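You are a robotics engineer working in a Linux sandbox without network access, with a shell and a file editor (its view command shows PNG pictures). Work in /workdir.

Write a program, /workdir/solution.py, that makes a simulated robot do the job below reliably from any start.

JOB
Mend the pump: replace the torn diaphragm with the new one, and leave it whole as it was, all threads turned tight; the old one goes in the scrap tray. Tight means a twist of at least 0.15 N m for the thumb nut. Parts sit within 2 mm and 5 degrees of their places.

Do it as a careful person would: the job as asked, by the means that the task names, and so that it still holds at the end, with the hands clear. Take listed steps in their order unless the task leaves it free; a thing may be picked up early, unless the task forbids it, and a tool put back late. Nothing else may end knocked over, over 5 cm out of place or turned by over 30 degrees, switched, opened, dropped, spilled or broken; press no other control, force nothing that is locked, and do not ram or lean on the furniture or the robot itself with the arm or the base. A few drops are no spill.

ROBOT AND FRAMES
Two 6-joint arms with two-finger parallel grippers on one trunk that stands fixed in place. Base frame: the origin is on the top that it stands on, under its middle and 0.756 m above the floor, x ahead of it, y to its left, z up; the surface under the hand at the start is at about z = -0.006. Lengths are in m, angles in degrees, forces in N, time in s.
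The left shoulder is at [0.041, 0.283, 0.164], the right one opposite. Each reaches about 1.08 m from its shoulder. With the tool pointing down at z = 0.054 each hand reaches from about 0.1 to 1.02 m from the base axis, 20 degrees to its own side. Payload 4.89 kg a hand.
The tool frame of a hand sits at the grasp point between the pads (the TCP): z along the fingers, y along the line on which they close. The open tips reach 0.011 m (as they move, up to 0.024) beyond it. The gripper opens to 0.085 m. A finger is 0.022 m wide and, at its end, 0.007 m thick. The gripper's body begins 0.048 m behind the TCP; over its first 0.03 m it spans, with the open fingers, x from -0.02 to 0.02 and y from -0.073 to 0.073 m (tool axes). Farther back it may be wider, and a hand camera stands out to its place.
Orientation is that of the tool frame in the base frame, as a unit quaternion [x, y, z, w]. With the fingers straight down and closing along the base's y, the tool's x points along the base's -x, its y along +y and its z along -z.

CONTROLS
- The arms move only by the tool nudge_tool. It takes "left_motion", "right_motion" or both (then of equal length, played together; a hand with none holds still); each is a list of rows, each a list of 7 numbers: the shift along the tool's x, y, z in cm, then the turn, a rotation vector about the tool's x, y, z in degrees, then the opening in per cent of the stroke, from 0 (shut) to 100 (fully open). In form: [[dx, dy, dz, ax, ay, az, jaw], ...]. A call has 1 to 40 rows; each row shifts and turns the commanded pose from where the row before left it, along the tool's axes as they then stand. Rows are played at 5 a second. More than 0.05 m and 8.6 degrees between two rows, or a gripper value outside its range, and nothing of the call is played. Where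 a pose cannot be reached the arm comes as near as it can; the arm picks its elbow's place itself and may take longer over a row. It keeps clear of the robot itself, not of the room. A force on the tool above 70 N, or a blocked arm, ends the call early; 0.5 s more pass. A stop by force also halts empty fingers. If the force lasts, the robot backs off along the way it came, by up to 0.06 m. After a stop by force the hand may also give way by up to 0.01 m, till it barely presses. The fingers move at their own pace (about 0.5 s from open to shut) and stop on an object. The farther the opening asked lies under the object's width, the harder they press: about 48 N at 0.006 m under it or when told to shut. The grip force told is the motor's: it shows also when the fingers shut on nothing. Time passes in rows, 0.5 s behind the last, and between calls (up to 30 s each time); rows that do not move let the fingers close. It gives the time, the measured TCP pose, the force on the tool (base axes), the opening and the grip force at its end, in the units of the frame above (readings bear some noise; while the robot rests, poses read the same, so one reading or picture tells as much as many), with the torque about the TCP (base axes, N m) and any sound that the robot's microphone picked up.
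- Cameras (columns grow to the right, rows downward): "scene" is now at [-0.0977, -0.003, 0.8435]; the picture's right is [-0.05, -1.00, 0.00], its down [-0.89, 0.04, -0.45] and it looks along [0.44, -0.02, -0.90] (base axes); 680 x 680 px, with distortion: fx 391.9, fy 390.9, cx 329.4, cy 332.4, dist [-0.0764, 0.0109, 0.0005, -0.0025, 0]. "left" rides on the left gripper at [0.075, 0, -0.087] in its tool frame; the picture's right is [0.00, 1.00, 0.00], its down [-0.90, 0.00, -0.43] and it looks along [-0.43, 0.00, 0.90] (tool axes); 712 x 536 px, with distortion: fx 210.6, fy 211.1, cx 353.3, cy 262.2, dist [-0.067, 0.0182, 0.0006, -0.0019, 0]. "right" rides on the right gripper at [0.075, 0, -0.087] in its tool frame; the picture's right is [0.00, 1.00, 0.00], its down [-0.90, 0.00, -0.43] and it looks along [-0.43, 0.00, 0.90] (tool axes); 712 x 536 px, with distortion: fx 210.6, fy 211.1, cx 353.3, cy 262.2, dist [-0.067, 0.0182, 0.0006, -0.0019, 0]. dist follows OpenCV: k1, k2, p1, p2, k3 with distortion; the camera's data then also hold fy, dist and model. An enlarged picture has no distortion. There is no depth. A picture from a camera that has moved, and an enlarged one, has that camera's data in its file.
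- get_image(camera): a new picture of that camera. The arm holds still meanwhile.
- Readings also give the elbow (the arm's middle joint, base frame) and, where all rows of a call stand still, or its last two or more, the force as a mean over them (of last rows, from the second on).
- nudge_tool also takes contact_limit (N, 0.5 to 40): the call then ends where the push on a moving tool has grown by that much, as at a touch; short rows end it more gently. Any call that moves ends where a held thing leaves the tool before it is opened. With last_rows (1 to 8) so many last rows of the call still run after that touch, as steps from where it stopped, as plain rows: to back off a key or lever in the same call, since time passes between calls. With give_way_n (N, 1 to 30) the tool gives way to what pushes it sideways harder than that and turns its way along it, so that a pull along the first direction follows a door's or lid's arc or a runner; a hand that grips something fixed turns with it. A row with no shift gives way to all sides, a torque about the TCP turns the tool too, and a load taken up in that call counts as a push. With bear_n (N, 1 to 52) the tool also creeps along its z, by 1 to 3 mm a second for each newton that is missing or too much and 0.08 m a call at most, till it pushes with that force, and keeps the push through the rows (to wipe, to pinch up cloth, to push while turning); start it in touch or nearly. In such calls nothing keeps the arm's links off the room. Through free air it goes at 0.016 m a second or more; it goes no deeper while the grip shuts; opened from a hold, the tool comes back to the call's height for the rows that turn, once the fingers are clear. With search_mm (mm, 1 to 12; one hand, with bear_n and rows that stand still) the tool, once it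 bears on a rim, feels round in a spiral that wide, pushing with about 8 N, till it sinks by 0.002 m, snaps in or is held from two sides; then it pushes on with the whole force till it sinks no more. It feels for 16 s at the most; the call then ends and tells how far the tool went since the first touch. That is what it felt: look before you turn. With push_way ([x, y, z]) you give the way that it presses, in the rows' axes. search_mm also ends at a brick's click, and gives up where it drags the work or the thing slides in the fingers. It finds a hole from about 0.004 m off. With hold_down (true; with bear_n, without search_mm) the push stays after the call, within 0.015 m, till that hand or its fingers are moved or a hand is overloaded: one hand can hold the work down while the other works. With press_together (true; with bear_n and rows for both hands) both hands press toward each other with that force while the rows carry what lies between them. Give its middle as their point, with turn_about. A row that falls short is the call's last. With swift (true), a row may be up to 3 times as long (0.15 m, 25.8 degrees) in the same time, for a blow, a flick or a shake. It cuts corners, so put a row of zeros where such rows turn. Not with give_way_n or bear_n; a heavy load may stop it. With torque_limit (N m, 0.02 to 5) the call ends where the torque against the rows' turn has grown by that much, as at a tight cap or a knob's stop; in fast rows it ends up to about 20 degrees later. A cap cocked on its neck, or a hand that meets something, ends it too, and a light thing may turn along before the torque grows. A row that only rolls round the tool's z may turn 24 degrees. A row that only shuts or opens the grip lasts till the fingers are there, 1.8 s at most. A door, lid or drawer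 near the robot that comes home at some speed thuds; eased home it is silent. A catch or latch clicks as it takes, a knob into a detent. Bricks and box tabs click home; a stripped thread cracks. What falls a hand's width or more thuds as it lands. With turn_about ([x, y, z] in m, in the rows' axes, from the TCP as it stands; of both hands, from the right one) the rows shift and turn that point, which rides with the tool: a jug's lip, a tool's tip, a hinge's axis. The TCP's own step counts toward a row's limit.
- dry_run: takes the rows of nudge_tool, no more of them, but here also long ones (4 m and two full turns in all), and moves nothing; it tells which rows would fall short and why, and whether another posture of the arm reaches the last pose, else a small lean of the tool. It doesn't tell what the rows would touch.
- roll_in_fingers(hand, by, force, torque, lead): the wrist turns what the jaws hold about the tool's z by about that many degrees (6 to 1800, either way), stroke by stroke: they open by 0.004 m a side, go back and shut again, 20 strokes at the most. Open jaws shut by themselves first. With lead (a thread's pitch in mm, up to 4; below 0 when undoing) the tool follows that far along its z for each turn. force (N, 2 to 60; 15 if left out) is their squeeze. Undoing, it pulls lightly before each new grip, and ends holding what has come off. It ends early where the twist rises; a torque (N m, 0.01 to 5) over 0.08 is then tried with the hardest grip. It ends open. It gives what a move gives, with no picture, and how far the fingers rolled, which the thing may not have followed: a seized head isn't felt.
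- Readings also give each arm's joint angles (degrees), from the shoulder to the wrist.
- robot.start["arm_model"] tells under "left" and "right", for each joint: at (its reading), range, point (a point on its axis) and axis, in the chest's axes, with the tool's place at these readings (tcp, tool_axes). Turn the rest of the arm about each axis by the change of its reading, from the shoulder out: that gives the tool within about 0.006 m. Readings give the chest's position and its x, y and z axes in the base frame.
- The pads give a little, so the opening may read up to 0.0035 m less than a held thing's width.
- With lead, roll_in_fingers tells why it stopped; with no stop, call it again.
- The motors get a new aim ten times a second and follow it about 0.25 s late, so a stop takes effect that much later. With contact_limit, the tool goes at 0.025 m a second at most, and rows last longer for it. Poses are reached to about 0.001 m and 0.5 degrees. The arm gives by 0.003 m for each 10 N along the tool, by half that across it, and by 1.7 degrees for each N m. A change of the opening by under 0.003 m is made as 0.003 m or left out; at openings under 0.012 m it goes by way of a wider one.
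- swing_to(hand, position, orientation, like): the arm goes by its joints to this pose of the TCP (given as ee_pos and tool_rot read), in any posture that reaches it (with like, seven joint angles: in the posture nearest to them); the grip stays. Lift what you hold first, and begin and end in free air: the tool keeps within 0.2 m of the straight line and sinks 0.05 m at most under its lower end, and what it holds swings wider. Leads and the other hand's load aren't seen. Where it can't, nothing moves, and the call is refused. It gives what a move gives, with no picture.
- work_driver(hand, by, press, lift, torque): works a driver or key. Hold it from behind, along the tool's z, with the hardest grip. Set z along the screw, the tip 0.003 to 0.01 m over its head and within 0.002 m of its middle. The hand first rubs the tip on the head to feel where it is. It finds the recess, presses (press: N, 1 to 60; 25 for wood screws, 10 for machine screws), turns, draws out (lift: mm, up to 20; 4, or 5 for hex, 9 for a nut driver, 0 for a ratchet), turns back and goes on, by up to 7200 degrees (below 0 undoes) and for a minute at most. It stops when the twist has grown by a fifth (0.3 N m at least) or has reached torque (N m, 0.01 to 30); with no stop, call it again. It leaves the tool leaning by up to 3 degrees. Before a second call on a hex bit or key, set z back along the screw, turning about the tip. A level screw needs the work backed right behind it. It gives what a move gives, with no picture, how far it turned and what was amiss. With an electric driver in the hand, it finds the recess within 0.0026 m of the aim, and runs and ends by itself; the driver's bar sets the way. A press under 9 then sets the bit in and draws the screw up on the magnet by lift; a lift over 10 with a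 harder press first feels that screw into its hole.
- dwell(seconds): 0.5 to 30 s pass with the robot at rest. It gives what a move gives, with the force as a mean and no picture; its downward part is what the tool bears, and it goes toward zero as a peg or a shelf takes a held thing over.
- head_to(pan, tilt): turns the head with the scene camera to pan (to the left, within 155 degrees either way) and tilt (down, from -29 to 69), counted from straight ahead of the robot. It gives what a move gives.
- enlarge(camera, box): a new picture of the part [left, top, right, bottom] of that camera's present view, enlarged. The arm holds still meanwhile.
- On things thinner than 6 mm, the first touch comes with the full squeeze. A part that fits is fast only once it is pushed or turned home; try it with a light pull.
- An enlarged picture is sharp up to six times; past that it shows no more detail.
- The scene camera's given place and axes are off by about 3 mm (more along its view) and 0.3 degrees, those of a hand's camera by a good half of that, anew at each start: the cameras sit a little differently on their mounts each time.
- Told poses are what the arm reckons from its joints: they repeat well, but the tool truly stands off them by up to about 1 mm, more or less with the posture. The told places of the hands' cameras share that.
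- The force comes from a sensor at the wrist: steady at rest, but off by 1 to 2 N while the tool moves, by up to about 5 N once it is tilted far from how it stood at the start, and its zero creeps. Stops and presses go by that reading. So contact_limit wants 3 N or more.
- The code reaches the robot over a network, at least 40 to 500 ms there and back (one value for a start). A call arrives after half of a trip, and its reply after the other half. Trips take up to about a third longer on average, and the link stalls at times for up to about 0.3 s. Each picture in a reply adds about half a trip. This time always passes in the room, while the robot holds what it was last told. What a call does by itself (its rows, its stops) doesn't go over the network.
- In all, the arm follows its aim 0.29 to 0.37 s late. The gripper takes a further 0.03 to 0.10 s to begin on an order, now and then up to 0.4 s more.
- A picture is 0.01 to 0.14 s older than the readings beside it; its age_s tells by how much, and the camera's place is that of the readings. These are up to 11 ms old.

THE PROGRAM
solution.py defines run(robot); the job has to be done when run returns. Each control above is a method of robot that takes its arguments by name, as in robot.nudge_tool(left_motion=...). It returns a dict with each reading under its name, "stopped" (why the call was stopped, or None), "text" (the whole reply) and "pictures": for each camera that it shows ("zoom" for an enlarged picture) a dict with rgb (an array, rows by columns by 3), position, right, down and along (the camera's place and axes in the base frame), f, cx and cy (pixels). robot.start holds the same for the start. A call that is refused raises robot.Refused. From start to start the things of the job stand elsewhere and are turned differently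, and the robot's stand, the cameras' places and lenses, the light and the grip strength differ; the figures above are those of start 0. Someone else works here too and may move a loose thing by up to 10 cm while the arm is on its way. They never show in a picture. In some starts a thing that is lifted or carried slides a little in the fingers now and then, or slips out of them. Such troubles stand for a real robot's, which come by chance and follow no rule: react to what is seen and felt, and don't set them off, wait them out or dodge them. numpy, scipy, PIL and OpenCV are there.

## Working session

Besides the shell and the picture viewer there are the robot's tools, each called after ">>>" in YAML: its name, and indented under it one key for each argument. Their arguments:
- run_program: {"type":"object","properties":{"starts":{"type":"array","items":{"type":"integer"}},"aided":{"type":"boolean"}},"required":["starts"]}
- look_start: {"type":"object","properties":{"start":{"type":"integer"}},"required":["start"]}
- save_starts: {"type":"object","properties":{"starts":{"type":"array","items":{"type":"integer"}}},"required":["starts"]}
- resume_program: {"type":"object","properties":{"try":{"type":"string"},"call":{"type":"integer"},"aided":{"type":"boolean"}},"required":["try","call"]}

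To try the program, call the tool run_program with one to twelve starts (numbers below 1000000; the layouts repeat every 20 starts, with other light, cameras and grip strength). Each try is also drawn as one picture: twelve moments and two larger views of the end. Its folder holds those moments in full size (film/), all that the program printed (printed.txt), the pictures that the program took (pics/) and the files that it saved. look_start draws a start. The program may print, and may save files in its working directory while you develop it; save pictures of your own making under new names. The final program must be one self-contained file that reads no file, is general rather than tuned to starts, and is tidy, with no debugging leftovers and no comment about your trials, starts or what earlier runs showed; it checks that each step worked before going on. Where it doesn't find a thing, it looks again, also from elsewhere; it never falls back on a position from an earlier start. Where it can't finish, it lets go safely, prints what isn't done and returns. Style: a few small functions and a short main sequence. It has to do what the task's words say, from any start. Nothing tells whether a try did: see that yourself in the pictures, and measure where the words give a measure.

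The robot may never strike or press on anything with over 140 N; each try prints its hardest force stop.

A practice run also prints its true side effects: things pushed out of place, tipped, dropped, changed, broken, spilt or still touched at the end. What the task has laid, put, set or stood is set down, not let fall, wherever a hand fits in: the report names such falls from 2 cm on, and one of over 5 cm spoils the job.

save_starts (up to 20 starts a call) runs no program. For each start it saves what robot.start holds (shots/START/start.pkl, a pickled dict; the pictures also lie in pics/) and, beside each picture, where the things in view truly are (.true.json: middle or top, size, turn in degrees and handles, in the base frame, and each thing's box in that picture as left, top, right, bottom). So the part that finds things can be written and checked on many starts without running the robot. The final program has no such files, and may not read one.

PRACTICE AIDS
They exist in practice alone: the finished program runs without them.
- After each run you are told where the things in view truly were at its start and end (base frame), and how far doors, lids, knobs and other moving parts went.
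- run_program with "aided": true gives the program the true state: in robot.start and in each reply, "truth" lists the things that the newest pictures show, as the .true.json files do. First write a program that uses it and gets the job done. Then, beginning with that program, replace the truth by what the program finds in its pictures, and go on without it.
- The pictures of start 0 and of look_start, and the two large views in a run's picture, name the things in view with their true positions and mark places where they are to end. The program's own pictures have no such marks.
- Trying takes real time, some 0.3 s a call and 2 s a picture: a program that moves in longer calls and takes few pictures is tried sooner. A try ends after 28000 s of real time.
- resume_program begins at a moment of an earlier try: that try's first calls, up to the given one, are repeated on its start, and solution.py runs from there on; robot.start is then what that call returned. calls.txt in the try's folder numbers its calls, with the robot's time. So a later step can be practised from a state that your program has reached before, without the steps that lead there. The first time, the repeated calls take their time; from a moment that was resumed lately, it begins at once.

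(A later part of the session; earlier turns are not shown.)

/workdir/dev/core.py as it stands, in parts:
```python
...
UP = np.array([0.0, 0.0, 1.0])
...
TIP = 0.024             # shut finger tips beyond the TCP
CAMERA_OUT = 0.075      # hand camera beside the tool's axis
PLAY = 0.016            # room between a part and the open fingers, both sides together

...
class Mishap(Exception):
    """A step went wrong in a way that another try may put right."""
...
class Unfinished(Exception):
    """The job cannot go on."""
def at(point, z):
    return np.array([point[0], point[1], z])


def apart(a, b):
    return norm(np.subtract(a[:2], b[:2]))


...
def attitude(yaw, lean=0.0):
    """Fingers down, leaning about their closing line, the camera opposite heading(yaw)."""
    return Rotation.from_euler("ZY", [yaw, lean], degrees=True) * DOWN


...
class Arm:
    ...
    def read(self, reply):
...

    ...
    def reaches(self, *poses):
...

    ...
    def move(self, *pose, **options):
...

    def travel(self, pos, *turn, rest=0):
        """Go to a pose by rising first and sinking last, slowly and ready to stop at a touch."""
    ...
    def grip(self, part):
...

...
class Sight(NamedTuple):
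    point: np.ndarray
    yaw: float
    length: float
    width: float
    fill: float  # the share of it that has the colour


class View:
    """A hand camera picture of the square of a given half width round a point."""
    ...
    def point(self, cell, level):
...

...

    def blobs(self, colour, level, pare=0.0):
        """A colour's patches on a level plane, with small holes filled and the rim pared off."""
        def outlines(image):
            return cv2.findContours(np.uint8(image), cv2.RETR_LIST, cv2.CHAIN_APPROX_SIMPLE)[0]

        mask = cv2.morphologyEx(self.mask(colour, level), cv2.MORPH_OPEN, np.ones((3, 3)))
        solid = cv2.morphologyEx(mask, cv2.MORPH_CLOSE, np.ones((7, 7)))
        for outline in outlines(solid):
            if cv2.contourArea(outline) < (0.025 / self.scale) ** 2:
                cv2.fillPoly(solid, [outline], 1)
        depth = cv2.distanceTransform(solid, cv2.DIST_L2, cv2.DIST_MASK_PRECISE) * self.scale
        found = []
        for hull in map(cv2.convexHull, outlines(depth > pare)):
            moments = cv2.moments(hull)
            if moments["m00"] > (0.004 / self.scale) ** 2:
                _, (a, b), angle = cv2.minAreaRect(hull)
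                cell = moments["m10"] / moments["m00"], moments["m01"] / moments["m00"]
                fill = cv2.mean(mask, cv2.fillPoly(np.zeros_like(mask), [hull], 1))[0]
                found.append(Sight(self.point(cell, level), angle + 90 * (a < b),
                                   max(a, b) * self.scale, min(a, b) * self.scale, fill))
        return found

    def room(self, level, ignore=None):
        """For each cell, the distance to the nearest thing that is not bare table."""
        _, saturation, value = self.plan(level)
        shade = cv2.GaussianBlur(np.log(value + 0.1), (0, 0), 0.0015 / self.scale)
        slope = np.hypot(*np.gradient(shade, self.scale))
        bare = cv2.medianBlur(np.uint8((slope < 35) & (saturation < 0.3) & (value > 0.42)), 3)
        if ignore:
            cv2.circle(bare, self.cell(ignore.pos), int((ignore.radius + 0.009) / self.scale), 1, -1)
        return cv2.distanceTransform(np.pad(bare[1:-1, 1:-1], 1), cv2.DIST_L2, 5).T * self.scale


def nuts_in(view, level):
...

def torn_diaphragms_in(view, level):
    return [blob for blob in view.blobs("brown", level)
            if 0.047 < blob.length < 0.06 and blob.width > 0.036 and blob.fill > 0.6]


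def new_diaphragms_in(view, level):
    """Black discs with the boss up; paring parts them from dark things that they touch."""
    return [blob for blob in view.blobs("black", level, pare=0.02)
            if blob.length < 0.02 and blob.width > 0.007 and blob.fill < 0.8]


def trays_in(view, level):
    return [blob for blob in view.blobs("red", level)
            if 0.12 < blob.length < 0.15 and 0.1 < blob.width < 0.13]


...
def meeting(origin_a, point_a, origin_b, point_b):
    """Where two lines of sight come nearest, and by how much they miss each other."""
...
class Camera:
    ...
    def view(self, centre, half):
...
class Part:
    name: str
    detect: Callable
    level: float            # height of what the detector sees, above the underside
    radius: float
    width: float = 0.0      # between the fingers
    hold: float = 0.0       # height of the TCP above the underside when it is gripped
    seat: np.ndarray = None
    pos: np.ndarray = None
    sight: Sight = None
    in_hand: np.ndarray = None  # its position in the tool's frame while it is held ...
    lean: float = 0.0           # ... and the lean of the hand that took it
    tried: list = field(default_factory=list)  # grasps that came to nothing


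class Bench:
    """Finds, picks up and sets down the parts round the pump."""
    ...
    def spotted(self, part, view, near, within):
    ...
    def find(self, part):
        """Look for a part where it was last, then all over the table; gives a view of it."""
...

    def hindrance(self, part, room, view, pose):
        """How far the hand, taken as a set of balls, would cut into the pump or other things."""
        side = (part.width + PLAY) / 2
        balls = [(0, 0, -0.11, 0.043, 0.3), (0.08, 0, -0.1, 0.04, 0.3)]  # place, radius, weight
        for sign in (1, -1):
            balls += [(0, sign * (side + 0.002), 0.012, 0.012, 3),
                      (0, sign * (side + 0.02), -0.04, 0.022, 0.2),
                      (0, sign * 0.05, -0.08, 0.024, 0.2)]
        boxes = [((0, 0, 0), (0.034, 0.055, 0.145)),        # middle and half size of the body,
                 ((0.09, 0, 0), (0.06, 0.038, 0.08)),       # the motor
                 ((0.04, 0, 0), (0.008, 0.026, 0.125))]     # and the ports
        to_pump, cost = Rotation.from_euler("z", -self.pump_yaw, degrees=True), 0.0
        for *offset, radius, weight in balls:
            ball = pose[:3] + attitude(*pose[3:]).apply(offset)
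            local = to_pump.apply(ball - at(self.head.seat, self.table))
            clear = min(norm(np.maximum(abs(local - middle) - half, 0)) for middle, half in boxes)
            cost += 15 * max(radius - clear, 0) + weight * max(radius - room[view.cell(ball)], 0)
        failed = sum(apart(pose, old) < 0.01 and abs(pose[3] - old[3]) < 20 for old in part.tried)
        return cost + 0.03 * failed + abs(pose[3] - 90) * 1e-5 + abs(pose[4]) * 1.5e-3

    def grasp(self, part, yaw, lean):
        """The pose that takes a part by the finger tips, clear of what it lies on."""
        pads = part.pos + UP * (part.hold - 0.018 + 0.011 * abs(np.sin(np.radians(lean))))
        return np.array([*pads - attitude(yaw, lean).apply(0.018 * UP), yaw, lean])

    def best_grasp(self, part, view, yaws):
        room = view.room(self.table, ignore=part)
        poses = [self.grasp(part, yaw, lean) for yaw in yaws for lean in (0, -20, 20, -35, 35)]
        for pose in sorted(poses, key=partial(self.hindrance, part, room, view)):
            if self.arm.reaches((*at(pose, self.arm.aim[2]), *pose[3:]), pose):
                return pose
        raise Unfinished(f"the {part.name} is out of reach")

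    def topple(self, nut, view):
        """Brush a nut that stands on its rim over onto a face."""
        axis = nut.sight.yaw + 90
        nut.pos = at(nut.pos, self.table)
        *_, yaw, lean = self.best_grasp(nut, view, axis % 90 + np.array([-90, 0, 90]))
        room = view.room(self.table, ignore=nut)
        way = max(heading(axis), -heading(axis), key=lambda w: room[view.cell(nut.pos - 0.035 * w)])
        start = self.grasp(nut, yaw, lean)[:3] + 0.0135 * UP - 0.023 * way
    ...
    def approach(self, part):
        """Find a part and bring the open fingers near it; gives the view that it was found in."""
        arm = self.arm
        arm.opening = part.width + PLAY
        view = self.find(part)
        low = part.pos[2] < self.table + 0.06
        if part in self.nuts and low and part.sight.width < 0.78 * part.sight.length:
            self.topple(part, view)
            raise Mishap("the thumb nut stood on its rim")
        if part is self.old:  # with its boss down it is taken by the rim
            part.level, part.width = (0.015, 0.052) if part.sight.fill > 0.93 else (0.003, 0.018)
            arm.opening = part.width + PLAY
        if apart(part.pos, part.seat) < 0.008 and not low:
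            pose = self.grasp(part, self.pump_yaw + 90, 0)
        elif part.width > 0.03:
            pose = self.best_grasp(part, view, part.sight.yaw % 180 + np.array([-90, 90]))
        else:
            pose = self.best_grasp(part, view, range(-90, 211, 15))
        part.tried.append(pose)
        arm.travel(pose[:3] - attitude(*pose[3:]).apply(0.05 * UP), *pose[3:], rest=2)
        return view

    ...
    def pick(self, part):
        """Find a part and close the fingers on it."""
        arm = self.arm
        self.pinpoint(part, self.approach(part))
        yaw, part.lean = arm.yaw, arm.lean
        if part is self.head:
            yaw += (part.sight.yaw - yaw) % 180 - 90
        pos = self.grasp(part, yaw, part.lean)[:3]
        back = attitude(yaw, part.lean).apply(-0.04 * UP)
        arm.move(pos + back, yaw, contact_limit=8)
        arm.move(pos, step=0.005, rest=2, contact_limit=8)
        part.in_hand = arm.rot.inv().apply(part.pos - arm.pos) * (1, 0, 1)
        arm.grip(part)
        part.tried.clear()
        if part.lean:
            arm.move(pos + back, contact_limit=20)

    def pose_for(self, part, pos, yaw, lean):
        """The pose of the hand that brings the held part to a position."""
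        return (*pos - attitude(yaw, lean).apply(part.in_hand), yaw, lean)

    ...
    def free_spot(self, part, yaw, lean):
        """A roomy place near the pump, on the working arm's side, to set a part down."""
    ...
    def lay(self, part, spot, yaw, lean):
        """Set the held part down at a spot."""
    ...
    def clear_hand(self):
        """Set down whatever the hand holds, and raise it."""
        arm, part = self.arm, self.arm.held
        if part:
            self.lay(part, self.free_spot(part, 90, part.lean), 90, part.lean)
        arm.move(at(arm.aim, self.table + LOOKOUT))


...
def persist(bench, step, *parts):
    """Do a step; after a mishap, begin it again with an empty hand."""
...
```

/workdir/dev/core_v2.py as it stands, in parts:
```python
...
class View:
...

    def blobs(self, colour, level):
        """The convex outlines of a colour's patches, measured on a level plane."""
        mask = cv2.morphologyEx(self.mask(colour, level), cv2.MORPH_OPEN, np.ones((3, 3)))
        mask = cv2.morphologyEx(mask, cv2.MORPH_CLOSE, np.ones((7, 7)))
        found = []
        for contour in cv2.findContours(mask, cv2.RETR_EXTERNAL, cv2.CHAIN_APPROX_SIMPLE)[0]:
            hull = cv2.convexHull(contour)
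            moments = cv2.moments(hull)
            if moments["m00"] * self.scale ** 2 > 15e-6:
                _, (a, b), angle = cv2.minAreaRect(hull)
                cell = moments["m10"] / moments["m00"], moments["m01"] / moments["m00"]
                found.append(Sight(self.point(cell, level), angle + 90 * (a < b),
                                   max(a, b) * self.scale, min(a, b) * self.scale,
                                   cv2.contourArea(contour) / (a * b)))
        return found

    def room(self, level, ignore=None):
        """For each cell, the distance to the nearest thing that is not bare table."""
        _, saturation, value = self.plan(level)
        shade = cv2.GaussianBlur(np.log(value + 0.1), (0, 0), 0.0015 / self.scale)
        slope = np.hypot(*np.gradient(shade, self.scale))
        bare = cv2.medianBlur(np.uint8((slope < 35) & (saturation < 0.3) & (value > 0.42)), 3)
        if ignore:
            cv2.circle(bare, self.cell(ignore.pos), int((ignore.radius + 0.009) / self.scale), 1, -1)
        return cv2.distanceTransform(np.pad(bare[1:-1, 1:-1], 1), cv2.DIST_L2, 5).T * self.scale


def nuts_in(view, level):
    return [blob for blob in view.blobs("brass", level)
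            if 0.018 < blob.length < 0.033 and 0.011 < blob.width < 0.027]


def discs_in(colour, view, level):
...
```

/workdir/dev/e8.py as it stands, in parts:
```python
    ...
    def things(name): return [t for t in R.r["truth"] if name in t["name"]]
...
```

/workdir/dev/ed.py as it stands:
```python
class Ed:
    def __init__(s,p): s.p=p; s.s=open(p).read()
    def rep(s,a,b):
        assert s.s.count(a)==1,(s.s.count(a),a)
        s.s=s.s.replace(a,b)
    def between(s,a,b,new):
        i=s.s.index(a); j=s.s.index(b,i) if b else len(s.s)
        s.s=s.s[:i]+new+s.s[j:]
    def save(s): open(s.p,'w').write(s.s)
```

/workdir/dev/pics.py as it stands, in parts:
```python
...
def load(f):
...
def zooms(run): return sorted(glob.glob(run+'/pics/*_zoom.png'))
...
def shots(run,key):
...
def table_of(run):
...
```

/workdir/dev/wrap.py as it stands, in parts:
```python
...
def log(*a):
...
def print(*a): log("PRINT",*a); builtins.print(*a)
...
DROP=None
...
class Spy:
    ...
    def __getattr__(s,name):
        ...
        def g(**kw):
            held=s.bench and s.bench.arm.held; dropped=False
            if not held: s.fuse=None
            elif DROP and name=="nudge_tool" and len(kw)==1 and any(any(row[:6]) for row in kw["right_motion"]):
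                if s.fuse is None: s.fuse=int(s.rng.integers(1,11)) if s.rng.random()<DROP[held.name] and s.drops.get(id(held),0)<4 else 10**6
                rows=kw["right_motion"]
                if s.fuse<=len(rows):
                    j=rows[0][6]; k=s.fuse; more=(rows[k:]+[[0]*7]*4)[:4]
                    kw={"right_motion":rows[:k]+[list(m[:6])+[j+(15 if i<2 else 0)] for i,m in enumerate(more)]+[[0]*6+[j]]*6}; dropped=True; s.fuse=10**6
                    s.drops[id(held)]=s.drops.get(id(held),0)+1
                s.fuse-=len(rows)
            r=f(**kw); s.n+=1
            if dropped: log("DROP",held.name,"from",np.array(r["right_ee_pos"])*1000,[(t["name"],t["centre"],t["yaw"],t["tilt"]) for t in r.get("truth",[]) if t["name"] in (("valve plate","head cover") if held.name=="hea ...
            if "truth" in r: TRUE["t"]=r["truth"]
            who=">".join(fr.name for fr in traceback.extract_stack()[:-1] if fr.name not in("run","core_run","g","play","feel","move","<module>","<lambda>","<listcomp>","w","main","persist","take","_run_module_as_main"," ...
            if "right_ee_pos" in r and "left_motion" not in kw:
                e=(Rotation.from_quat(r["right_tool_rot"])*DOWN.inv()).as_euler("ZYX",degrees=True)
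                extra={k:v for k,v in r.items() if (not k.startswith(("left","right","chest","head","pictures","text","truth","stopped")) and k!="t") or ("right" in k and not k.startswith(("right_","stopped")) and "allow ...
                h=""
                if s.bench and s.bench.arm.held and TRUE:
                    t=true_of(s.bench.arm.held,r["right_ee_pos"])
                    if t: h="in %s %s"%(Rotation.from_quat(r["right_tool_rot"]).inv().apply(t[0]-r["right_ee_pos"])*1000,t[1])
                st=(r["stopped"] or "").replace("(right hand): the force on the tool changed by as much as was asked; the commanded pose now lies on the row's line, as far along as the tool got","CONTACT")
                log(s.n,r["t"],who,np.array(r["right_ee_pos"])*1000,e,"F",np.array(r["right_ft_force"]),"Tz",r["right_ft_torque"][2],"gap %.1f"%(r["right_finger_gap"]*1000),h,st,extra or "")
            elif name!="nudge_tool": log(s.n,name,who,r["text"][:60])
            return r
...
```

```bash
cd /workdir && cat > /tmp/a.py <<'E'
import sys; sys.path.insert(0,'dev')
from pics import *
import time
np.set_printoptions(precision=1,suppress=True,linewidth=220)
def discs(self, colour, level):
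    mask = np.float32(self.mask(colour, level))
    reach = int(0.035 / self.scale)
    out = np.hypot(*np.mgrid[-reach:reach + 1, -reach:reach + 1]) * self.scale
    def share(near, far):
        ring = (near <= out) & (out < far)
        return cv2.filter2D(mask, -1, ring / ring.sum(), borderType=cv2.BORDER_CONSTANT)
    rings=[share(r,r+0.003) for r in np.arange(0.021,0.0315,0.001)]
    fit=np.array(rings[:-3])-rings[3:]
    k,y,x=np.unravel_index(fit.argmax(),fit.shape)
    return [core.Sight(self.point((x,y),level),0,2*(0.024+k*0.001),fit.max(),share(0,0.014)[y,x])]
def centre_of(p,level):
    h,w=p['rgb'].shape[:2]
    ray=p['along']+p['right']*(w/2-p['cx'])/p['f']+p['down']*(h/2-p['cy'])/p['f']
    return p['position']+ray*(level-p['position'][2])/ray[2]
stat={}
for run in sorted(glob.glob('runs/01[2-5]_*')):
    t=table_of(run)
    for kind,key,half,lv in(('wide','(survey|phragm).*locate',0.17,0.003),('close','phragm.*pinpoint',0.046,0.003),('seat','fit_diaphragm>look',0.045,0.086)):
        for f in shots(run,key):
            p=load(f); c=centre_of(p,t+lv) if kind!='wide' else core.at(p['position'],t)
            v=core.View(p,np.zeros(6),c,half)
            a=core.new_diaphragms_in(v,t+lv); t0=time.time(); b=discs(v,'black',t+lv); dt=time.time()-t0
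            if len(a)==len(b)==1:
                stat.setdefault(kind,[]).append([core.apart(a[0].point,b[0].point)*1000,b[0].length*1000,b[0].width*100,b[0].fill*100,dt*1000])
            elif b[0].width>0.45: print(f[5:-9],kind,[(x.point[:2]*1000,int(x.length*1000),int(x.width*100),int(x.fill*100)) for x in b][0])
for k,s in stat.items(): print(k,len(s),np.percentile(s,[0,50,90,100],axis=0).T)
E
python3 /tmp/a.py | sed 's/array//; s/pics.//' | awk '{printf "%s | ", $0; if (NR%2==0) print ""}'
```

```text
013_start101/058 wide (([221.4,  39.9]), 52, 59, 55) | 013_start101/061 wide (([222. ,  39.6]), 52, 70, 48) | 
013_start102/041 wide (([358.5,  83.3]), 52, 59, 58) | 013_start102/051 wide (([358. ,  83.4]), 52, 59, 58) | 
013_start102/053 wide (([357.8,  83.2]), 52, 58, 61) | 013_start102/055 wide (([357.6,  83.3]), 52, 60, 58) | 
013_start102/219 wide (([336.9,  47.1]), 56, 52, 99) | 013_start102/221 wide (([337.8,  51.1]), 54, 58, 99) | 
013_start102/223 wide (([337.8,  47.5]), 58, 52, 99) | 013_start102/225 wide (([339.8,  52.4]), 54, 59, 99) | 
013_start102/227 wide (([335.5,  47.6]), 54, 47, 99) | 013_start102/229 wide (([337.7,  43.4]), 62, 54, 99) | 
013_start102/241 wide (([-37.9, -18.6]), 48, 48, 99) | 013_start102/243 wide (([335.3,  43.3]), 60, 50, 99) | 
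013_start102/246 wide (([334.9,  44.5]), 60, 57, 99) | 013_start102/248 wide (([332.3,  50.7]), 56, 58, 99) | 
013_start104/040 wide (([366.4, 154.5]), 52, 64, 56) | 013_start104/045 wide (([365.4, 155. ]), 52, 50, 52) | 
013_start104/048 wide (([365.9, 155. ]), 52, 52, 51) | 013_start104/063 wide (([-37.9, -15.7]), 48, 45, 99) | 
013_start104/075 wide (([366.3, 154.9]), 52, 64, 56) | 013_start108/039 wide (([271.4, 163.5]), 50, 54, 55) | 
013_start108/053 wide (([271.3, 163.9]), 50, 52, 54) | 013_start113/242 wide (([280.1,  68.1]), 52, 72, 47) | 
013_start113/260 wide (([277. ,  61.5]), 52, 68, 47) | 013_start113/265 wide (([277.3,  61.1]), 52, 63, 38) | 
013_start113/285 wide (([499.9,  23.6]), 48, 45, 99) | 013_start114/053 wide (([ 158.9, -105.7]), 52, 59, 56) | 
013_start114/055 wide (([ 159.3, -106. ]), 52, 58, 56) | 014_start101/059 wide (([221.4,  40. ]), 52, 60, 55) | 
014_start101/061 wide (([221.9,  39.2]), 52, 69, 48) | 014_start102/042 wide (([358.2,  83.2]), 52, 58, 58) | 
014_start102/051 wide (([358.3,  83.1]), 52, 59, 59) | 014_start102/053 wide (([358.6,  83. ]), 52, 58, 59) | 
014_start102/056 wide (([358. ,  83.1]), 52, 61, 57) | 014_start104/039 wide (([366.5, 154.9]), 52, 65, 56) | 
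014_start104/044 wide (([364.6, 155.1]), 50, 51, 57) | 014_start104/047 wide (([364.8, 155.1]), 50, 51, 56) | 
014_start104/062 wide (([-37.8, -16.3]), 48, 46, 99) | 014_start104/074 wide (([366.5, 154.4]), 52, 64, 56) | 
014_start108/039 wide (([271.5, 163.8]), 50, 53, 54) | 014_start114/053 wide (([ 158.9, -105.3]), 52, 54, 55) | 
014_start114/056 wide (([ 159.2, -105.8]), 52, 58, 55) | 015_start121/057 wide (([220.9,  43.4]), 52, 64, 57) | 
015_start122/041 wide (([356.4,  83.3]), 52, 59, 56) | 015_start122/051 wide (([355.8,  82.9]), 52, 59, 56) | 
015_start122/053 wide (([356.3,  84.4]), 52, 61, 59) | 015_start122/055 wide (([355.6,  83.8]), 52, 63, 56) | 
015_start122/190 wide (([326.4,  52. ]), 52, 59, 47) | 015_start122/194 wide (([325.8,  51. ]), 54, 61, 48) | 
015_start122/198 wide (([325.3,  52.4]), 54, 73, 58) | 015_start122/200 wide (([325.3,  52. ]), 54, 70, 54) | 
015_start122/215 wide (([-36.8, -15.7]), 48, 49, 99) | 015_start122/217 wide (([326.7,  51.7]), 54, 68, 53) | 
015_start122/219 wide (([326.9,  51.8]), 54, 69, 52) | 015_start122/225 wide (([326.8,  50.6]), 54, 70, 55) | 
015_start123/039 wide (([ 96.3, 134.1]), 52, 66, 59) | 015_start123/049 wide (([ 95.7, 134. ]), 52, 64, 58) | 
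015_start124/038 wide (([365.7, 153.1]), 50, 64, 55) | 015_start124/043 wide (([364.4, 155. ]), 50, 51, 54) | 
015_start124/046 wide (([364.4, 154.3]), 50, 53, 54) | 015_start124/073 wide (([366. , 152.9]), 50, 64, 55) | 
015_start127/062 wide (([-35.5, -15.1]), 48, 48, 99) | 015_start128/039 wide (([272.4, 164.5]), 50, 50, 56) | 
015_start128/054 wide (([272. , 164.8]), 50, 50, 58) | wide 205 [[  0.    0.2   0.4   2.1] | 
 [ 50.   52.   52.   54. ] |  [ 52.1  90.9  94.   96.3] | 
 [ 44.8  50.3  52.7  60.3] |  [195.9 221.7 254.1 293.4]] | 
seat 13 [[  0.1   0.3   0.6   0.7] |  [ 52.   54.   55.6  56. ] | 
 [ 79.5  86.9  89.3  91.5] |  [ 50.9  52.8  58.1  59.8] | 
 [164.6 182.6 225.7 238.7]] | close 11 [[  0.1   0.1   0.3   0.5] | 
 [ 52.   54.   54.   54. ] |  [ 84.4  90.7  92.   92.5] | 
 [ 48.7  55.2  56.4  56.8] |  [169.2 184.8 224.3 238.6]] | 
```

```bash
cd /workdir && cat > /tmp/b.py <<'E'
import sys; sys.path.insert(0,'dev')
from pics import *
np.set_printoptions(precision=1,suppress=True,linewidth=220)
out=[]
for run in sorted(glob.glob('runs/01[2-5]_*')):
    t=table_of(run); L=open(run+'/log.txt').read()
    m=re.search(r'EST calib \[([^\]]*)\] \[([^\]]*)\]',L); mount=np.r_[np.array(m.group(1).split(),float)/1000,np.radians(eval(m.group(2)))]
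    lines=L.split('\n'); idx=[i for i,l in enumerate(lines) if ' enlarge ' in l]; z=zooms(run)
    for k,i in enumerate(idx):
        if 'pinpoint' not in lines[i]: continue
        fnd=[l for l in lines[:i] if l.startswith('EST find')][-1]
        if 'thumb nut' not in fnd: continue
        pos=np.array(re.search(r'\[([^\]]*)\]',fnd).group(1).split(),float)/1000
        if pos[2]>0.05: continue
        tilt=re.search(r'\((\d+),',fnd).group(1)
        pos[2]=t
        v=core.View(load(z[k-2]),mount,pos,0.17); c=core.View(load(z[k]),mount,pos,0.031)
        a=[s for s in core.nuts_in(v,t+0.0075) if core.apart(s.point,pos)<0.015]; b=core.nuts_in(c,t+0.0075)
        if not a or not b: continue
        p,miss=core.meeting(v.origin,a[0].point,c.origin,b[0].point)
        out.append((int(tilt),round((p[2]-0.0075-t)*1000,1),round(miss*1000,1),run[5:]))
for tl in sorted({o[0] for o in out}): print(tl,sorted(float(o[1]) for o in out if o[0]==tl))
print([o for o in out if o[0]==0 and abs(o[1])>1.8])
E
python3 /tmp/b.py
```

```text
0 [-0.9, -0.5, -0.2, -0.1, 0.2, 0.3, 0.4, 0.4, 0.5, 0.6, 0.7, 0.7, 0.9, 1.1, 1.5, 1.7, 2.1, 2.2, 9.1]
90 [7.5]
180 [-3.2, -2.7, -2.4, 4.4, 4.4, 4.7]
[(0, np.float64(9.1), np.float64(0.5), '014_start114'), (0, np.float64(2.2), np.float64(0.3), '015_start120'), (0, np.float64(2.1), np.float64(0.4), '015_start123')]
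```

```bash
cd /workdir && python3 - <<'E'
import sys; sys.path.insert(0,'dev')
from ed import Ed
e=Ed('dev/core.py')
e.rep('''    length: float
    width: float
    fill: float  # the share of it that has the colour
''','''    length: float
    width: float
    blank: bool = False  # a disc that shows no boss
''')
e.between('''    def blobs(self''','''    def room(self''','''    def blobs(self, colour, level):
        """A colour's patches on a level plane."""
        mask = cv2.morphologyEx(self.mask(colour, level), cv2.MORPH_OPEN, np.ones((3, 3)))
        mask = cv2.morphologyEx(mask, cv2.MORPH_CLOSE, np.ones((7, 7)))
        found = []
        for outline in cv2.findContours(mask, cv2.RETR_EXTERNAL, cv2.CHAIN_APPROX_SIMPLE)[0]:
            moments = cv2.moments(cv2.convexHull(outline))
            if moments["m00"] > (0.004 / self.scale) ** 2:
                _, (a, b), angle = cv2.minAreaRect(outline)
                cell = moments["m10"] / moments["m00"], moments["m01"] / moments["m00"]
                found.append(Sight(self.point(cell, level), angle + 90 * (a < b),
                                   max(a, b) * self.scale, min(a, b) * self.scale))
        return found

    def discs(self, colour, level):
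        """The best circle of a diaphragm's size along a colour's edge, if it is good enough."""
        mask, reach = np.float32(self.mask(colour, level)), int(0.035 / self.scale)
        out = np.hypot(*np.mgrid[-reach:reach + 1, -reach:reach + 1]) * self.scale

        def share(near, far):
            ring = (near <= out) & (out < far)
            return cv2.filter2D(mask, -1, ring / ring.sum(), borderType=cv2.BORDER_CONSTANT)

        radii = np.arange(0.022, 0.03, 0.0005)
        rings = np.array([share(radius, radius + 0.003) for radius in radii])
        edge = rings[:-6] - rings[6:]
        best, row, column = np.unravel_index(edge.argmax(), edge.shape)
        size, middle = 2 * radii[best + 6], share(0, 0.014)[row, column]
        sight = Sight(self.point((column, row), level), 0.0, size, size, middle > 0.85)
        return [sight] if edge.max() > 0.3 + 0.3 * max(middle, 0.5) else []

''')
e.between('''def torn_diaphragms_in''','''def trays_in''','''def torn_diaphragms_in(view, level):
    return view.discs("brown", level)


def new_diaphragms_in(view, level):
    return view.discs("black", level)


''')
e.save()
E
cat > /tmp/a.py <<'E'
import sys; sys.path.insert(0,'dev')
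from pics import *
import time, core_v3
np.set_printoptions(precision=1,suppress=True,linewidth=220)
def centre_of(p,level):
    h,w=p['rgb'].shape[:2]
    ray=p['along']+p['right']*(w/2-p['cx'])/p['f']+p['down']*(h/2-p['cy'])/p['f']
    return p['position']+ray*(level-p['position'][2])/ray[2]
stat={}
for run in sorted(glob.glob('runs/01[2-5]_*')):
    t=table_of(run)
    for kind,det,key,half,lv in(('wide','torn_diaphragms_in','locate',0.17,0.005),('wide-seat','torn_diaphragms_in','scrap.*locate',0.17,0.086),('close','torn_diaphragms_in','scrap.*pinpoint',0.046,0.086),('seat','new_diaphragms_in','fit_diaphragm>look',0.045,0.086),('nuts','nuts_in','locate',0.17,0.0075),('tray','trays_in','locate',0.17,0.024),('head','heads_in','locate',0.17,0.032)):
        for f in shots(run,key):
            p=load(f); c=centre_of(p,t+lv) if half<0.1 else core.at(p['position'],t)
            a=getattr(core_v3,det)(core_v3.View(p,np.zeros(6),c,half),t+lv); t0=time.time(); b=getattr(core,det)(core.View(p,np.zeros(6),c,half),t+lv); dt=time.time()-t0
            if len(a)==len(b)==1:
                stat.setdefault(kind,[]).append([core.apart(a[0].point,b[0].point)*1000,b[0].length*1000,b[0].blank,dt*1000])
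                if b[0].blank: print('blank',f[5:-9])
            elif len(a)!=len(b): print(f[5:-9],kind,[x.point[:2]*1000 for x in a],[(x.point[:2]*1000,int(x.length*1000),int(x.blank)) for x in b])
for k,s in stat.items(): print(k,len(s),np.percentile(s,[0,50,90,100],axis=0).T.round(1).tolist())
E
timeout 570 python3 /tmp/a.py | sed 's/array//g; s/pics.//; s/_start/_/; s/  */ /g' | awk '{printf "%s | ", $0; if (NR%3==0) print ""}' | tail -45
```

```text
(no output)
```

```bash
cd /workdir && sed -i 's/for f in shots(run,key):/for f in shots(run,key)[::3 if half>0.1 else 1]:/' /tmp/a.py && time OMP_NUM_THREADS=1 timeout 560 python3 -u /tmp/a.py > /tmp/a.out 2>&1; cat /tmp/a.out | sed 's/array//g; s/pics.//; s/_start/_/; s/  */ /g' | awk '{printf "%s | ", $0; if (NR%3==0) print ""}' | tail -40
```

```text
013_104/219 wide [([ 412., -196.])] [] | 013_104/231 wide [([ 414.2, -192.6])] [] | 013_104/250 wide [([ 409.4, -197.6])] [] | 
013_108/242 wide [([380.7, -69.7])] [] | 013_108/248 wide [([380.2, -71.8])] [] | 013_108/262 wide [([381.3, -69.8])] [] | 
013_108/268 wide [([381. , -71.6])] [] | 013_108/282 wide [([381.5, -69.5])] [] | 013_108/288 wide [([381.5, -71.6])] [] | 
013_108/302 wide [([381.4, -69.3])] [] | 013_108/308 wide [([381.2, -71.4])] [] | 013_108/322 wide [([381.4, -69.1])] [] | 
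013_108/328 wide [([381.3, -71.6])] [] | 013_117/286 wide [] [(([ 187.6, -179.6]), 52, 0)] | blank 013_118/242 | 
blank 013_118/248 | blank 013_118/271 | blank 013_118/286 | 
014_102/306 wide [] [(([ 300.1, -206.1]), 52, 0)] | 014_113/169 wide [([ 353.6, -124.2])] [] | 014_113/175 wide [([ 354.2, -122.4])] [] | 
014_113/187 wide [([ 353.5, -123.9])] [] | 014_113/193 wide [([ 355.1, -124.5])] [] | 014_113/232 wide [([ 349.3, -124.1])] [] | 
015_120/262 wide [] [(([ 356.1, -162.9]), 52, 0)] | 015_122/223 wide [] [(([ 299.1, -204.1]), 51, 0)] | 015_124/274 wide [] [(([ 321.3, -151.2]), 52, 0)] | 
015_126/231 wide [] [(([ 349.8, -221.1]), 52, 0)] | wide 34 [[0.0, 0.3, 0.6, 6.0], [51.0, 53.0, 54.4, 55.0], [0.0, 0.0, 0.7, 1.0], [365.7, 410.9, 435.9, 453.1]] | wide-seat 23 [[0.1, 0.2, 0.3, 0.4], [53.0, 54.0, 54.0, 54.0], [0.0, 0.0, 0.0, 0.0], [375.6, 408.0, 436.7, 441.7]] | 
seat 13 [[0.0, 0.2, 0.6, 0.6], [52.0, 54.0, 55.0, 56.0], [0.0, 0.0, 0.0, 0.0], [307.7, 350.8, 377.3, 381.4]] | nuts 160 [[0.0, 0.0, 0.0, 0.0], [18.1, 22.7, 24.8, 32.4], [0.0, 0.0, 0.0, 0.0], [52.7, 61.8, 67.2, 89.8]] | tray 159 [[0.0, 0.0, 0.0, 0.0], [122.4, 132.2, 133.7, 137.1], [0.0, 0.0, 0.0, 0.0], [55.3, 62.9, 67.6, 75.9]] | 
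head 20 [[0.0, 0.0, 0.0, 0.0], [12.5, 13.6, 14.2, 15.3], [0.0, 0.0, 0.0, 0.0], [66.2, 79.1, 87.5, 89.6]] | close 13 [[0.0, 0.1, 0.5, 0.6], [52.0, 54.0, 54.0, 55.0], [0.0, 0.0, 0.0, 0.0], [327.5, 360.8, 398.7, 405.9]] | 
real	8m0.291s
user	7m58.714s
sys	0m10.506s
```

```bash
cd /workdir && grep -H -E "^END (torn|new) diaphragm" runs/01[34]_*/log.txt | awk '$NF>2' ; grep -h "^DROP.*diaphragm" runs/01[34]_*/log.txt | cut -c1-150; python3 dev/mont.py /tmp/m.png 3 0.6 runs/013_start104/pics/219_zoom.png runs/013_start108/pics/242_zoom.png runs/014_start113/pics/169_zoom.png
```

```text
runs/013_start102/log.txt:END new diaphragm [0.337, 0.05, 0.0] -9.0 180
runs/013_start104/log.txt:END torn diaphragm [0.41, -0.193, 0.007] 137.0 144
runs/013_start108/log.txt:END torn diaphragm [0.382, -0.073, 0.008] 114.0 144
runs/013_start118/log.txt:END torn diaphragm [0.377, -0.096, 0.015] 83.0 180
DROP torn diaphragm from [256.  -18.5 277.5] [('torn diaphragm', [0.256, -0.019, 0.083], -89.0, 0)]
DROP torn diaphragm from [ 301.3 -201.5  312.1] [('torn diaphragm', [0.301, -0.202, 0.004], -92.0, 0)]
DROP new diaphragm from [302.2  28.9 177.1] [('new diaphragm', [0.337, 0.05, 0.0], -9.0, 180)]
DROP torn diaphragm from [322.5 -75.  316.1] [('torn diaphragm', [0.41, -0.193, 0.007], 137.0, 144)]
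DROP torn diaphragm from [374.6 -77.7 316.2] [('torn diaphragm', [0.382, -0.074, 0.008], 107.0, 144)]
DROP torn diaphragm from [269.7 -26.4 318.4] [('torn diaphragm', [0.27, -0.028, 0.089], -77.0, 0)]
DROP torn diaphragm from [ 396.3 -137.3  317.1] [('torn diaphragm', [0.359, -0.103, 0.006], -81.0, 0)]
DROP torn diaphragm from [ 358.9 -102.4  317.7] [('torn diaphragm', [0.359, -0.102, 0.006], -77.0, 0)]
DROP new diaphragm from [268.9 -27.  182.9] [('new diaphragm', [0.279, 0.069, 0.006], -74.0, 0)]
DROP new diaphragm from [272.6  14.3 183.1] [('new diaphragm', [0.277, 0.063, 0.006], -3.0, 0)]
DROP torn diaphragm from [315.  -43.5 314. ] [('torn diaphragm', [0.374, -0.096, 0.015], 83.0, 180)]
DROP torn diaphragm from [255.6 -18.1 177.5] [('torn diaphragm', [0.256, -0.019, 0.083], -89.0, 0)]
DROP torn diaphragm from [ 301.4 -201.9   86.6] [('torn diaphragm', [0.301, -0.202, 0.004], -91.0, 0)]
DROP torn diaphragm from [ 301.8 -201.7  179.2] [('torn diaphragm', [0.302, -0.202, 0.004], -66.0, 0)]
DROP torn diaphragm from [ 375.7 -181.6  182.3] [('torn diaphragm', [0.351, -0.122, 0.019], 134.0, 34)]
DROP torn diaphragm from [ 397.  -214.5  181.6] [('torn diaphragm', [0.383, -0.188, 0.01], 134.0, 0)]
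DROP torn diaphragm from [ 383.4 -188.9  183.9] [('torn diaphragm', [0.385, -0.188, 0.01], 130.0, 0)]
```

View /tmp/m.png

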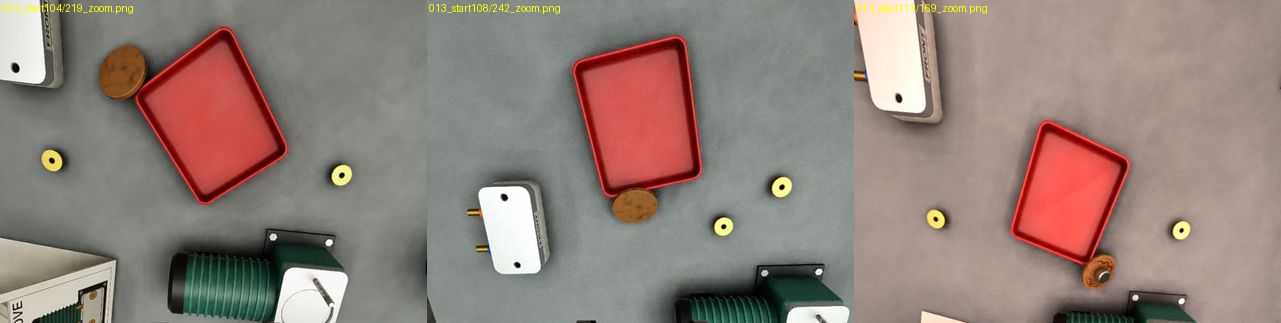

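```bash
cd /workdir && python3 - <<'E'
import sys; sys.path.insert(0,'dev')
from ed import Ed
e=Ed('dev/core.py')
e.rep('''    blank: bool = False  # a disc that shows no boss
''','''    fill: float  # the share of it that has the colour
''')
e.between('''        for outline in cv2.findContours(mask''','''    def room(self''','''        for outline in cv2.findContours(mask, cv2.RETR_EXTERNAL, cv2.CHAIN_APPROX_SIMPLE)[0]:
            hull = cv2.convexHull(outline)
            moments = cv2.moments(hull)
            if moments["m00"] > (0.004 / self.scale) ** 2:
                _, (a, b), angle = cv2.minAreaRect(hull)
                cell = moments["m10"] / moments["m00"], moments["m01"] / moments["m00"]
                fill = cv2.mean(mask, cv2.fillPoly(np.zeros_like(mask), [hull], 1))[0]
                found.append(Sight(self.point(cell, level), angle + 90 * (a < b),
                                   max(a, b) * self.scale, min(a, b) * self.scale, fill))
        return found

    def share(self, mask, near, far):
        """For each cell, how much of a ring round it the mask covers."""
        reach = int(far / self.scale)
        out = np.hypot(*np.mgrid[-reach:reach + 1, -reach:reach + 1]) * self.scale
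        ring = (near <= out) & (out < far)
        return cv2.filter2D(mask, cv2.CV_32F, ring / ring.sum(), borderType=cv2.BORDER_CONSTANT)

''')
e.between('''def torn_diaphragms_in''','''def trays_in''','''def torn_diaphragms_in(view, level):
    return [blob for blob in view.blobs("brown", level)
            if 0.047 < blob.length < 0.06 and blob.width > 0.03 and blob.fill > 0.6]


def new_diaphragms_in(view, level):
    """A black disc round a bright boss, known by its round edge even beside other dark things."""
    mask, radii = view.mask("black", level), np.arange(0.022, 0.03, 0.0005)
    rings = np.array([view.share(mask, radius, radius + 0.003) for radius in radii])
    edge = (rings[:-6] - rings[6:]) * (view.share(mask, 0, 0.014) < 0.8)
    best, row, column = np.unravel_index(edge.argmax(), edge.shape)
    size = 2 * radii[best + 6]
    return [Sight(view.point((column, row), level), 0, size, size, 0)] if edge.max() > 0.45 else []


''')
e.rep('''    in_hand: np.ndarray = None  # its position in the tool's frame while it is held ...
    lean: float = 0.0           # ... and the lean of the hand that took it
''','''    upturned: bool = False
    in_hand: np.ndarray = None  # its position in the tool's frame while it is held ...
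    stance: tuple = (90, 0)     # ... and a yaw and lean of the hand to set it down with
''')
e.between('''    def hindrance(self''','''    def pose_for(self''','''    def hindrance(self, part, room, view, pose):
        """How far the hand, taken as a set of balls, would cut into the pump or other things."""
        side = (part.width + PLAY) / 2
        balls = [(0, 0, -0.2, 0.05, 0), (0, 0, -0.11, 0.043, 0.3),  # place, radius, weight
                 (0.08, 0, -0.1, 0.04, 0.3)]
        for sign in (1, -1):
            balls += [(0, sign * (side + 0.002), 0.012, 0.012, 3),
                      (0, sign * (side + 0.02), -0.04, 0.022, 0.2),
                      (0, sign * 0.05, -0.08, 0.024, 0.2)]
        boxes = [((0, 0, 0), (0.034, 0.055, 0.145)),        # middle and half size of the body,
                 ((0.09, 0, 0), (0.06, 0.038, 0.08)),       # the motor
                 ((0.04, 0, 0), (0.008, 0.026, 0.125))]     # and the ports
        to_pump, cost = Rotation.from_euler("z", -self.pump_yaw, degrees=True), 0.0
        for *offset, radius, weight in balls:
            ball = pose[:3] + attitude(*pose[3:]).apply(offset)
            local = to_pump.apply(ball - at(self.head.seat, self.table))
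            clear = min(norm(np.maximum(abs(local - middle) - half, 0)) for middle, half in boxes)
            cost += 15 * max(radius - clear, 0) + weight * max(radius - room[view.cell(ball)], 0)
        failed = sum(apart(pose, old) < 0.01 and abs(pose[3] - old[3]) < 20 for old in part.tried)
        return cost + 0.03 * failed + abs(pose[3] - 90) * 1e-5 + abs(pose[4]) * 1.5e-3

    def grasp(self, part, yaw, lean):
        """The pose that takes a part by the finger tips, clear of what it lies on."""
        along = attitude(yaw, lean).apply(UP)
        tips = part.pos + at(0.01 * along, part.hold - TIP + 0.011 * norm(along[:2]))
        return np.array([*tips - TIP * along, yaw, lean])

    def ways_to_take(self, part):
        """The yaws and leans of the hand that suit the way a part lies."""
        across = part.sight.yaw % 180 + np.array([-90, 90])
        if apart(part.pos, part.seat) < 0.008:
            return [self.pump_yaw + 90], [0]
        if part in self.nuts and part.sight.width < 0.78 * part.sight.length:  # on its rim
            return across, [TURNING_LEAN]
        if part.upturned:
            return range(-90, 211, 30), [TURNING_LEAN]
        return across if part.width > 0.03 else range(-90, 211, 15), [0, -20, 20, 35]

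    def approach(self, part, view):
        """Bring the open fingers near a part, from the side where they have most room."""
        arm, room = self.arm, view.room(self.table, ignore=part)
        poses = [self.grasp(part, *way) for way in product(*self.ways_to_take(part))]
        for pose in sorted(poses, key=partial(self.hindrance, part, room, view)):
            near = pose[:3] - attitude(*pose[3:]).apply(0.05 * UP)
            if arm.reaches((*at(near, arm.aim[2]), *pose[3:]), pose):
                part.tried.append(pose)
                arm.opening = part.width + PLAY
                arm.travel(near, *pose[3:], rest=2)
                return
        raise Unfinished(f"the {part.name} is out of reach")

    def pinpoint(self, part, view):
        """Correct a part's position with a look from close by."""
        close = self.camera.view(part.pos + part.level * UP, part.radius + 0.02)
        sight = self.spotted(part, close, part.pos, 0.015)
        point, miss = meeting(view.origin, part.sight.point, close.origin, sight.point)
        if miss > 0.002:
            raise Mishap(f"the {part.name} has moved")
        part.pos, part.sight = point - part.level * UP, sight
        if part in self.nuts and part.pos[2] < self.table - 0.002 and not self.arm.lean:
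            part.upturned = True  # its knurled body lies on the table, not on its collar
            raise Mishap("the thumb nut lies upside down")
        if part.pos[2] < self.table + 0.003:
            part.pos = at(self.spotted(part, close, at(part.pos, self.table), 0.01).point, self.table)
        elif norm(part.pos - part.seat) < 0.003 and apart(part.pos, part.seat) < 0.0015:
            part.pos = part.seat

    def pick(self, part):
        """Find a part and close the fingers on it."""
        arm = self.arm
        arm.opening = part.width + PLAY
        view = self.find(part)
        if part is self.old:  # with its boss down it is taken by the rim
            part.width, part.hold = (0.052, 0.016) if part.sight.fill > 0.93 else (0.018, 0.0305)
        self.approach(part, view)
        self.pinpoint(part, view)
        yaw, lean = arm.yaw, arm.lean
        if part is self.head:
            yaw += (part.sight.yaw - yaw) % 180 - 90
        pos = self.grasp(part, yaw, lean)[:3]
        back = attitude(yaw, lean).apply(-0.04 * UP)
        arm.move(pos + back, yaw, contact_limit=8)
        arm.move(pos, step=0.005, rest=2, contact_limit=8)
        part.in_hand = arm.rot.inv().apply(part.pos - arm.pos) * (1, 0, 1)
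        part.stance = (20, lean - 90) if lean == TURNING_LEAN else (90, lean)
        arm.grip(part)
        part.tried, part.upturned = [], False
        if lean:
            arm.move(pos + back, contact_limit=20)

''')
e.rep('''            self.lay(part, self.free_spot(part, 90, part.lean), 90, part.lean)''','''            self.lay(part, self.free_spot(part, *part.stance), *part.stance)''')
e.rep('''    if part.lean:
        raise Mishap(f"the {part.name} could only be taken aslant")''','''    if bench.arm.lean:
        raise Mishap(f"the {part.name} had to be taken aslant")''')
e.rep('''PLAY = 0.016 ''','''TURNING_LEAN = 60       # a nut taken at this lean is set down a quarter turn on
PLAY = 0.016 ''')
e.save()
E
grep -n "\.lean" dev/core.py
```

```text
104:        yaw, self.lean, _ = (self.rot * DOWN.inv()).as_euler("ZYX", degrees=True)
109:        last, rot, rows = np.array([*self.aim, self.yaw, self.lean]), self.aim_rot, []
149:        lean = self.lean if lean is None else lean
154:        self.aim, self.aim_rot, self.yaw, self.lean = np.array(pos), attitude(yaw, lean), yaw, lean
519:        if part in self.nuts and part.pos[2] < self.table - 0.002 and not self.arm.lean:
536:        yaw, lean = arm.yaw, arm.lean
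683:    if bench.arm.lean:
```

```bash
cd /workdir && python3 - <<'E'
import sys; sys.path.insert(0,'dev')
from ed import Ed
e=Ed('dev/core.py')
e.rep('''            part.pos = at(self.spotted(part, close, at(part.pos, self.table), 0.01).point, self.table)
''','''            part.pos[2] = self.table
            if not part.upturned:
                part.pos[:2] = self.spotted(part, close, part.pos, 0.01).point[:2]
''')
e.rep('''part.width, part.hold = (0.052, 0.016) if part.sight.fill > 0.93 else (0.018, 0.0305)''','''part.level, part.width = (0.015, 0.052) if part.sight.fill > 0.93 else (0.003, 0.018)''')
e.rep("if 0.047 < blob.length < 0.06 and","if 0.045 < blob.length < 0.06 and")
e.save()
e=Ed('dev/wrap.py')
e.between('''                if s.fuse is None: s.fuse=int''','''            r=f(**kw)''','''                if s.fuse is None: s.fuse=s.rng.uniform(2,30) if s.rng.random()<DROP[held.name] and s.drops.get(id(held),0)<3 else 10**6
                rows=kw["right_motion"]; way=np.cumsum([norm(row[:3]) for row in rows])
                if s.fuse<=way[-1]:
                    j=rows[0][6]; k=int((way<s.fuse).sum()); more=(rows[k:]+[[0]*7]*4)[:4]
                    kw={"right_motion":rows[:k]+[list(m[:6])+[j+(15 if i<2 else 0)] for i,m in enumerate(more)]+[[0]*6+[j]]*6}; dropped=True; s.fuse=10**6
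                    s.drops[id(held)]=s.drops.get(id(held),0)+1
                s.fuse-=way[-1]
''')
e.save()
E
cat dev/core.py dev/wrap.py > solution.py; cat >> solution.py <<'E'
def main(robot):
    b=Bench(robot)
    persist(b,park_left_arm); persist(b,survey)
    n=b.nuts[0]
    persist(b,put_aside,n); n.upturned=True
    persist(b,fit_nut,n); b.clear_hand()
E
python3 -c "import solution"
```

```text
(no output)
```

>>> run_program:
  starts: [130,131,132]
  aided: true

```text
start 130: the program ran to its end; ended at 620 s after 155 calls; force stops 0; side effects: none; picture: runs/016_start130/film.png
truly, at the start (base frame, m): new diaphragm middle [0.077, 0.079, 0.003], turned -45.0 degrees; valve plate middle [0.199, 0.052, 0.093], turned -84.0 degrees; head cover middle [0.209, 0.053, 0.114], turned -84.0 degrees; thumb nut middle [0.195, 0.09, 0.131], turned -84.0 degrees; thumb nut middle [0.203, 0.014, 0.131], turned -84.0 degrees; scrap top [0.36, -0.084, -0.002], turned -82.0 degrees; leaflet middle [0.408, 0.406, 0.127], turned -100.0 degrees; scrap tray middle [0.36, -0.084, 0.007], turned -82.0 degrees
truly, at the end (base frame, m): new diaphragm middle [0.077, 0.079, 0.003], turned -45.0 degrees; valve plate middle [0.199, 0.052, 0.093], turned -84.0 degrees; head cover middle [0.209, 0.053, 0.114], turned -84.0 degrees; thumb nut middle [0.195, 0.09, 0.131], turned -84.0 degrees; thumb nut middle [0.203, 0.014, 0.131], turned 20.0 degrees; scrap top [0.36, -0.084, -0.002], turned -82.0 degrees; scrap tray middle [0.36, -0.084, 0.007], turned -82.0 degrees
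Trying again: the thumb nut is not where it was expected.
Trying again: the thumb nut had to be taken aslant.
Trying again: a pose is out of reach.
Trying again: the thumb nut has slipped out of the fingers.

start 131: the program ran to its end; ended at 655 s after 156 calls; force stops 0; side effects: none; picture: runs/016_start131/film.png
truly, at the start (base frame, m): new diaphragm middle [0.122, 0.092, 0.006], turned 0.0 degrees; valve plate middle [0.226, 0.074, 0.097], turned -87.0 degrees; head cover middle [0.235, 0.074, 0.118], turned -87.0 degrees; thumb nut middle [0.224, 0.112, 0.134], turned -87.0 degrees; thumb nut middle [0.228, 0.036, 0.134], turned -87.0 degrees; scrap top [0.234, -0.172, 0.002], turned -66.0 degrees; leaflet middle [0.434, 0.411, 0.13], turned -89.0 degrees
truly, at the end (base frame, m): new diaphragm middle [0.122, 0.092, 0.006], turned 0.0 degrees; valve plate middle [0.226, 0.074, 0.097], turned -87.0 degrees; head cover middle [0.235, 0.074, 0.118], turned -87.0 degrees; thumb nut middle [0.224, 0.112, 0.134], turned -87.0 degrees; thumb nut middle [0.228, 0.036, 0.134], turned 66.0 degrees; scrap top [0.234, -0.172, 0.002], turned -66.0 degrees; scrap tray middle [0.234, -0.172, 0.01], turned -66.0 degrees
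Trying again: the thumb nut had to be taken aslant.
Trying again: the thumb nut had to be taken aslant.

start 132: the program ran to its end; ended at 537 s after 191 calls; force stops 0; side effects: dp nut1 is still touched; picture: runs/016_start132/film.png
truly, at the start (base frame, m): new diaphragm middle [0.132, 0.143, 0.005], turned 120.0 degrees; valve plate middle [0.189, 0.002, 0.095], turned -92.0 degrees; head cover middle [0.198, 0.001, 0.116], turned -92.0 degrees; thumb nut middle [0.19, 0.04, 0.133], turned -92.0 degrees; thumb nut middle [0.187, -0.036, 0.133], turned -92.0 degrees; scrap top [0.165, -0.215, 0.0], turned -92.0 degrees; leaflet middle [0.436, 0.144, 0.129], turned -82.0 degrees
truly, at the end (base frame, m): new diaphragm middle [0.132, 0.143, 0.005], turned 120.0 degrees; valve plate middle [0.189, 0.002, 0.095], turned -92.0 degrees; head cover middle [0.198, 0.001, 0.116], turned -92.0 degrees; thumb nut middle [0.19, 0.04, 0.133], turned -92.0 degrees; thumb nut middle [0.361, -0.165, 0.041], turned -70.0 degrees; scrap top [0.165, -0.215, 0.0], turned -92.0 degrees; scrap tray middle [0.165, -0.215, 0.009], turned -92.0 degrees; leaflet middle [0.436, 0.144, 0.129], turned -82.0 degrees
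Trying again: the thumb nut had to be taken aslant.
Trying again: a pose is out of reach.
Trying again: a pose is out of reach.
Trying again: a pose is out of reach.
Trying again: a pose is out of reach.
Trying again: a pose is out of reach.
Trying again: a pose is out of reach.
Trying again: a pose is out of reach.
CRASH Traceback (most recent call last):
  File "solution.py", line 883, in run
    try: main(spy)
         ~~~~^^^^^
  File "solution.py", line 900, in main
    persist(b,fit_nut,n); b.clear_hand()
    ~~~~~~~^^^^^^^^^^^^^
  File "solution.py", line 786, in persist
    raise Unfinished(f"{TRIES} tries failed")
<run_path>.Unfinished: 8 tries failed
```

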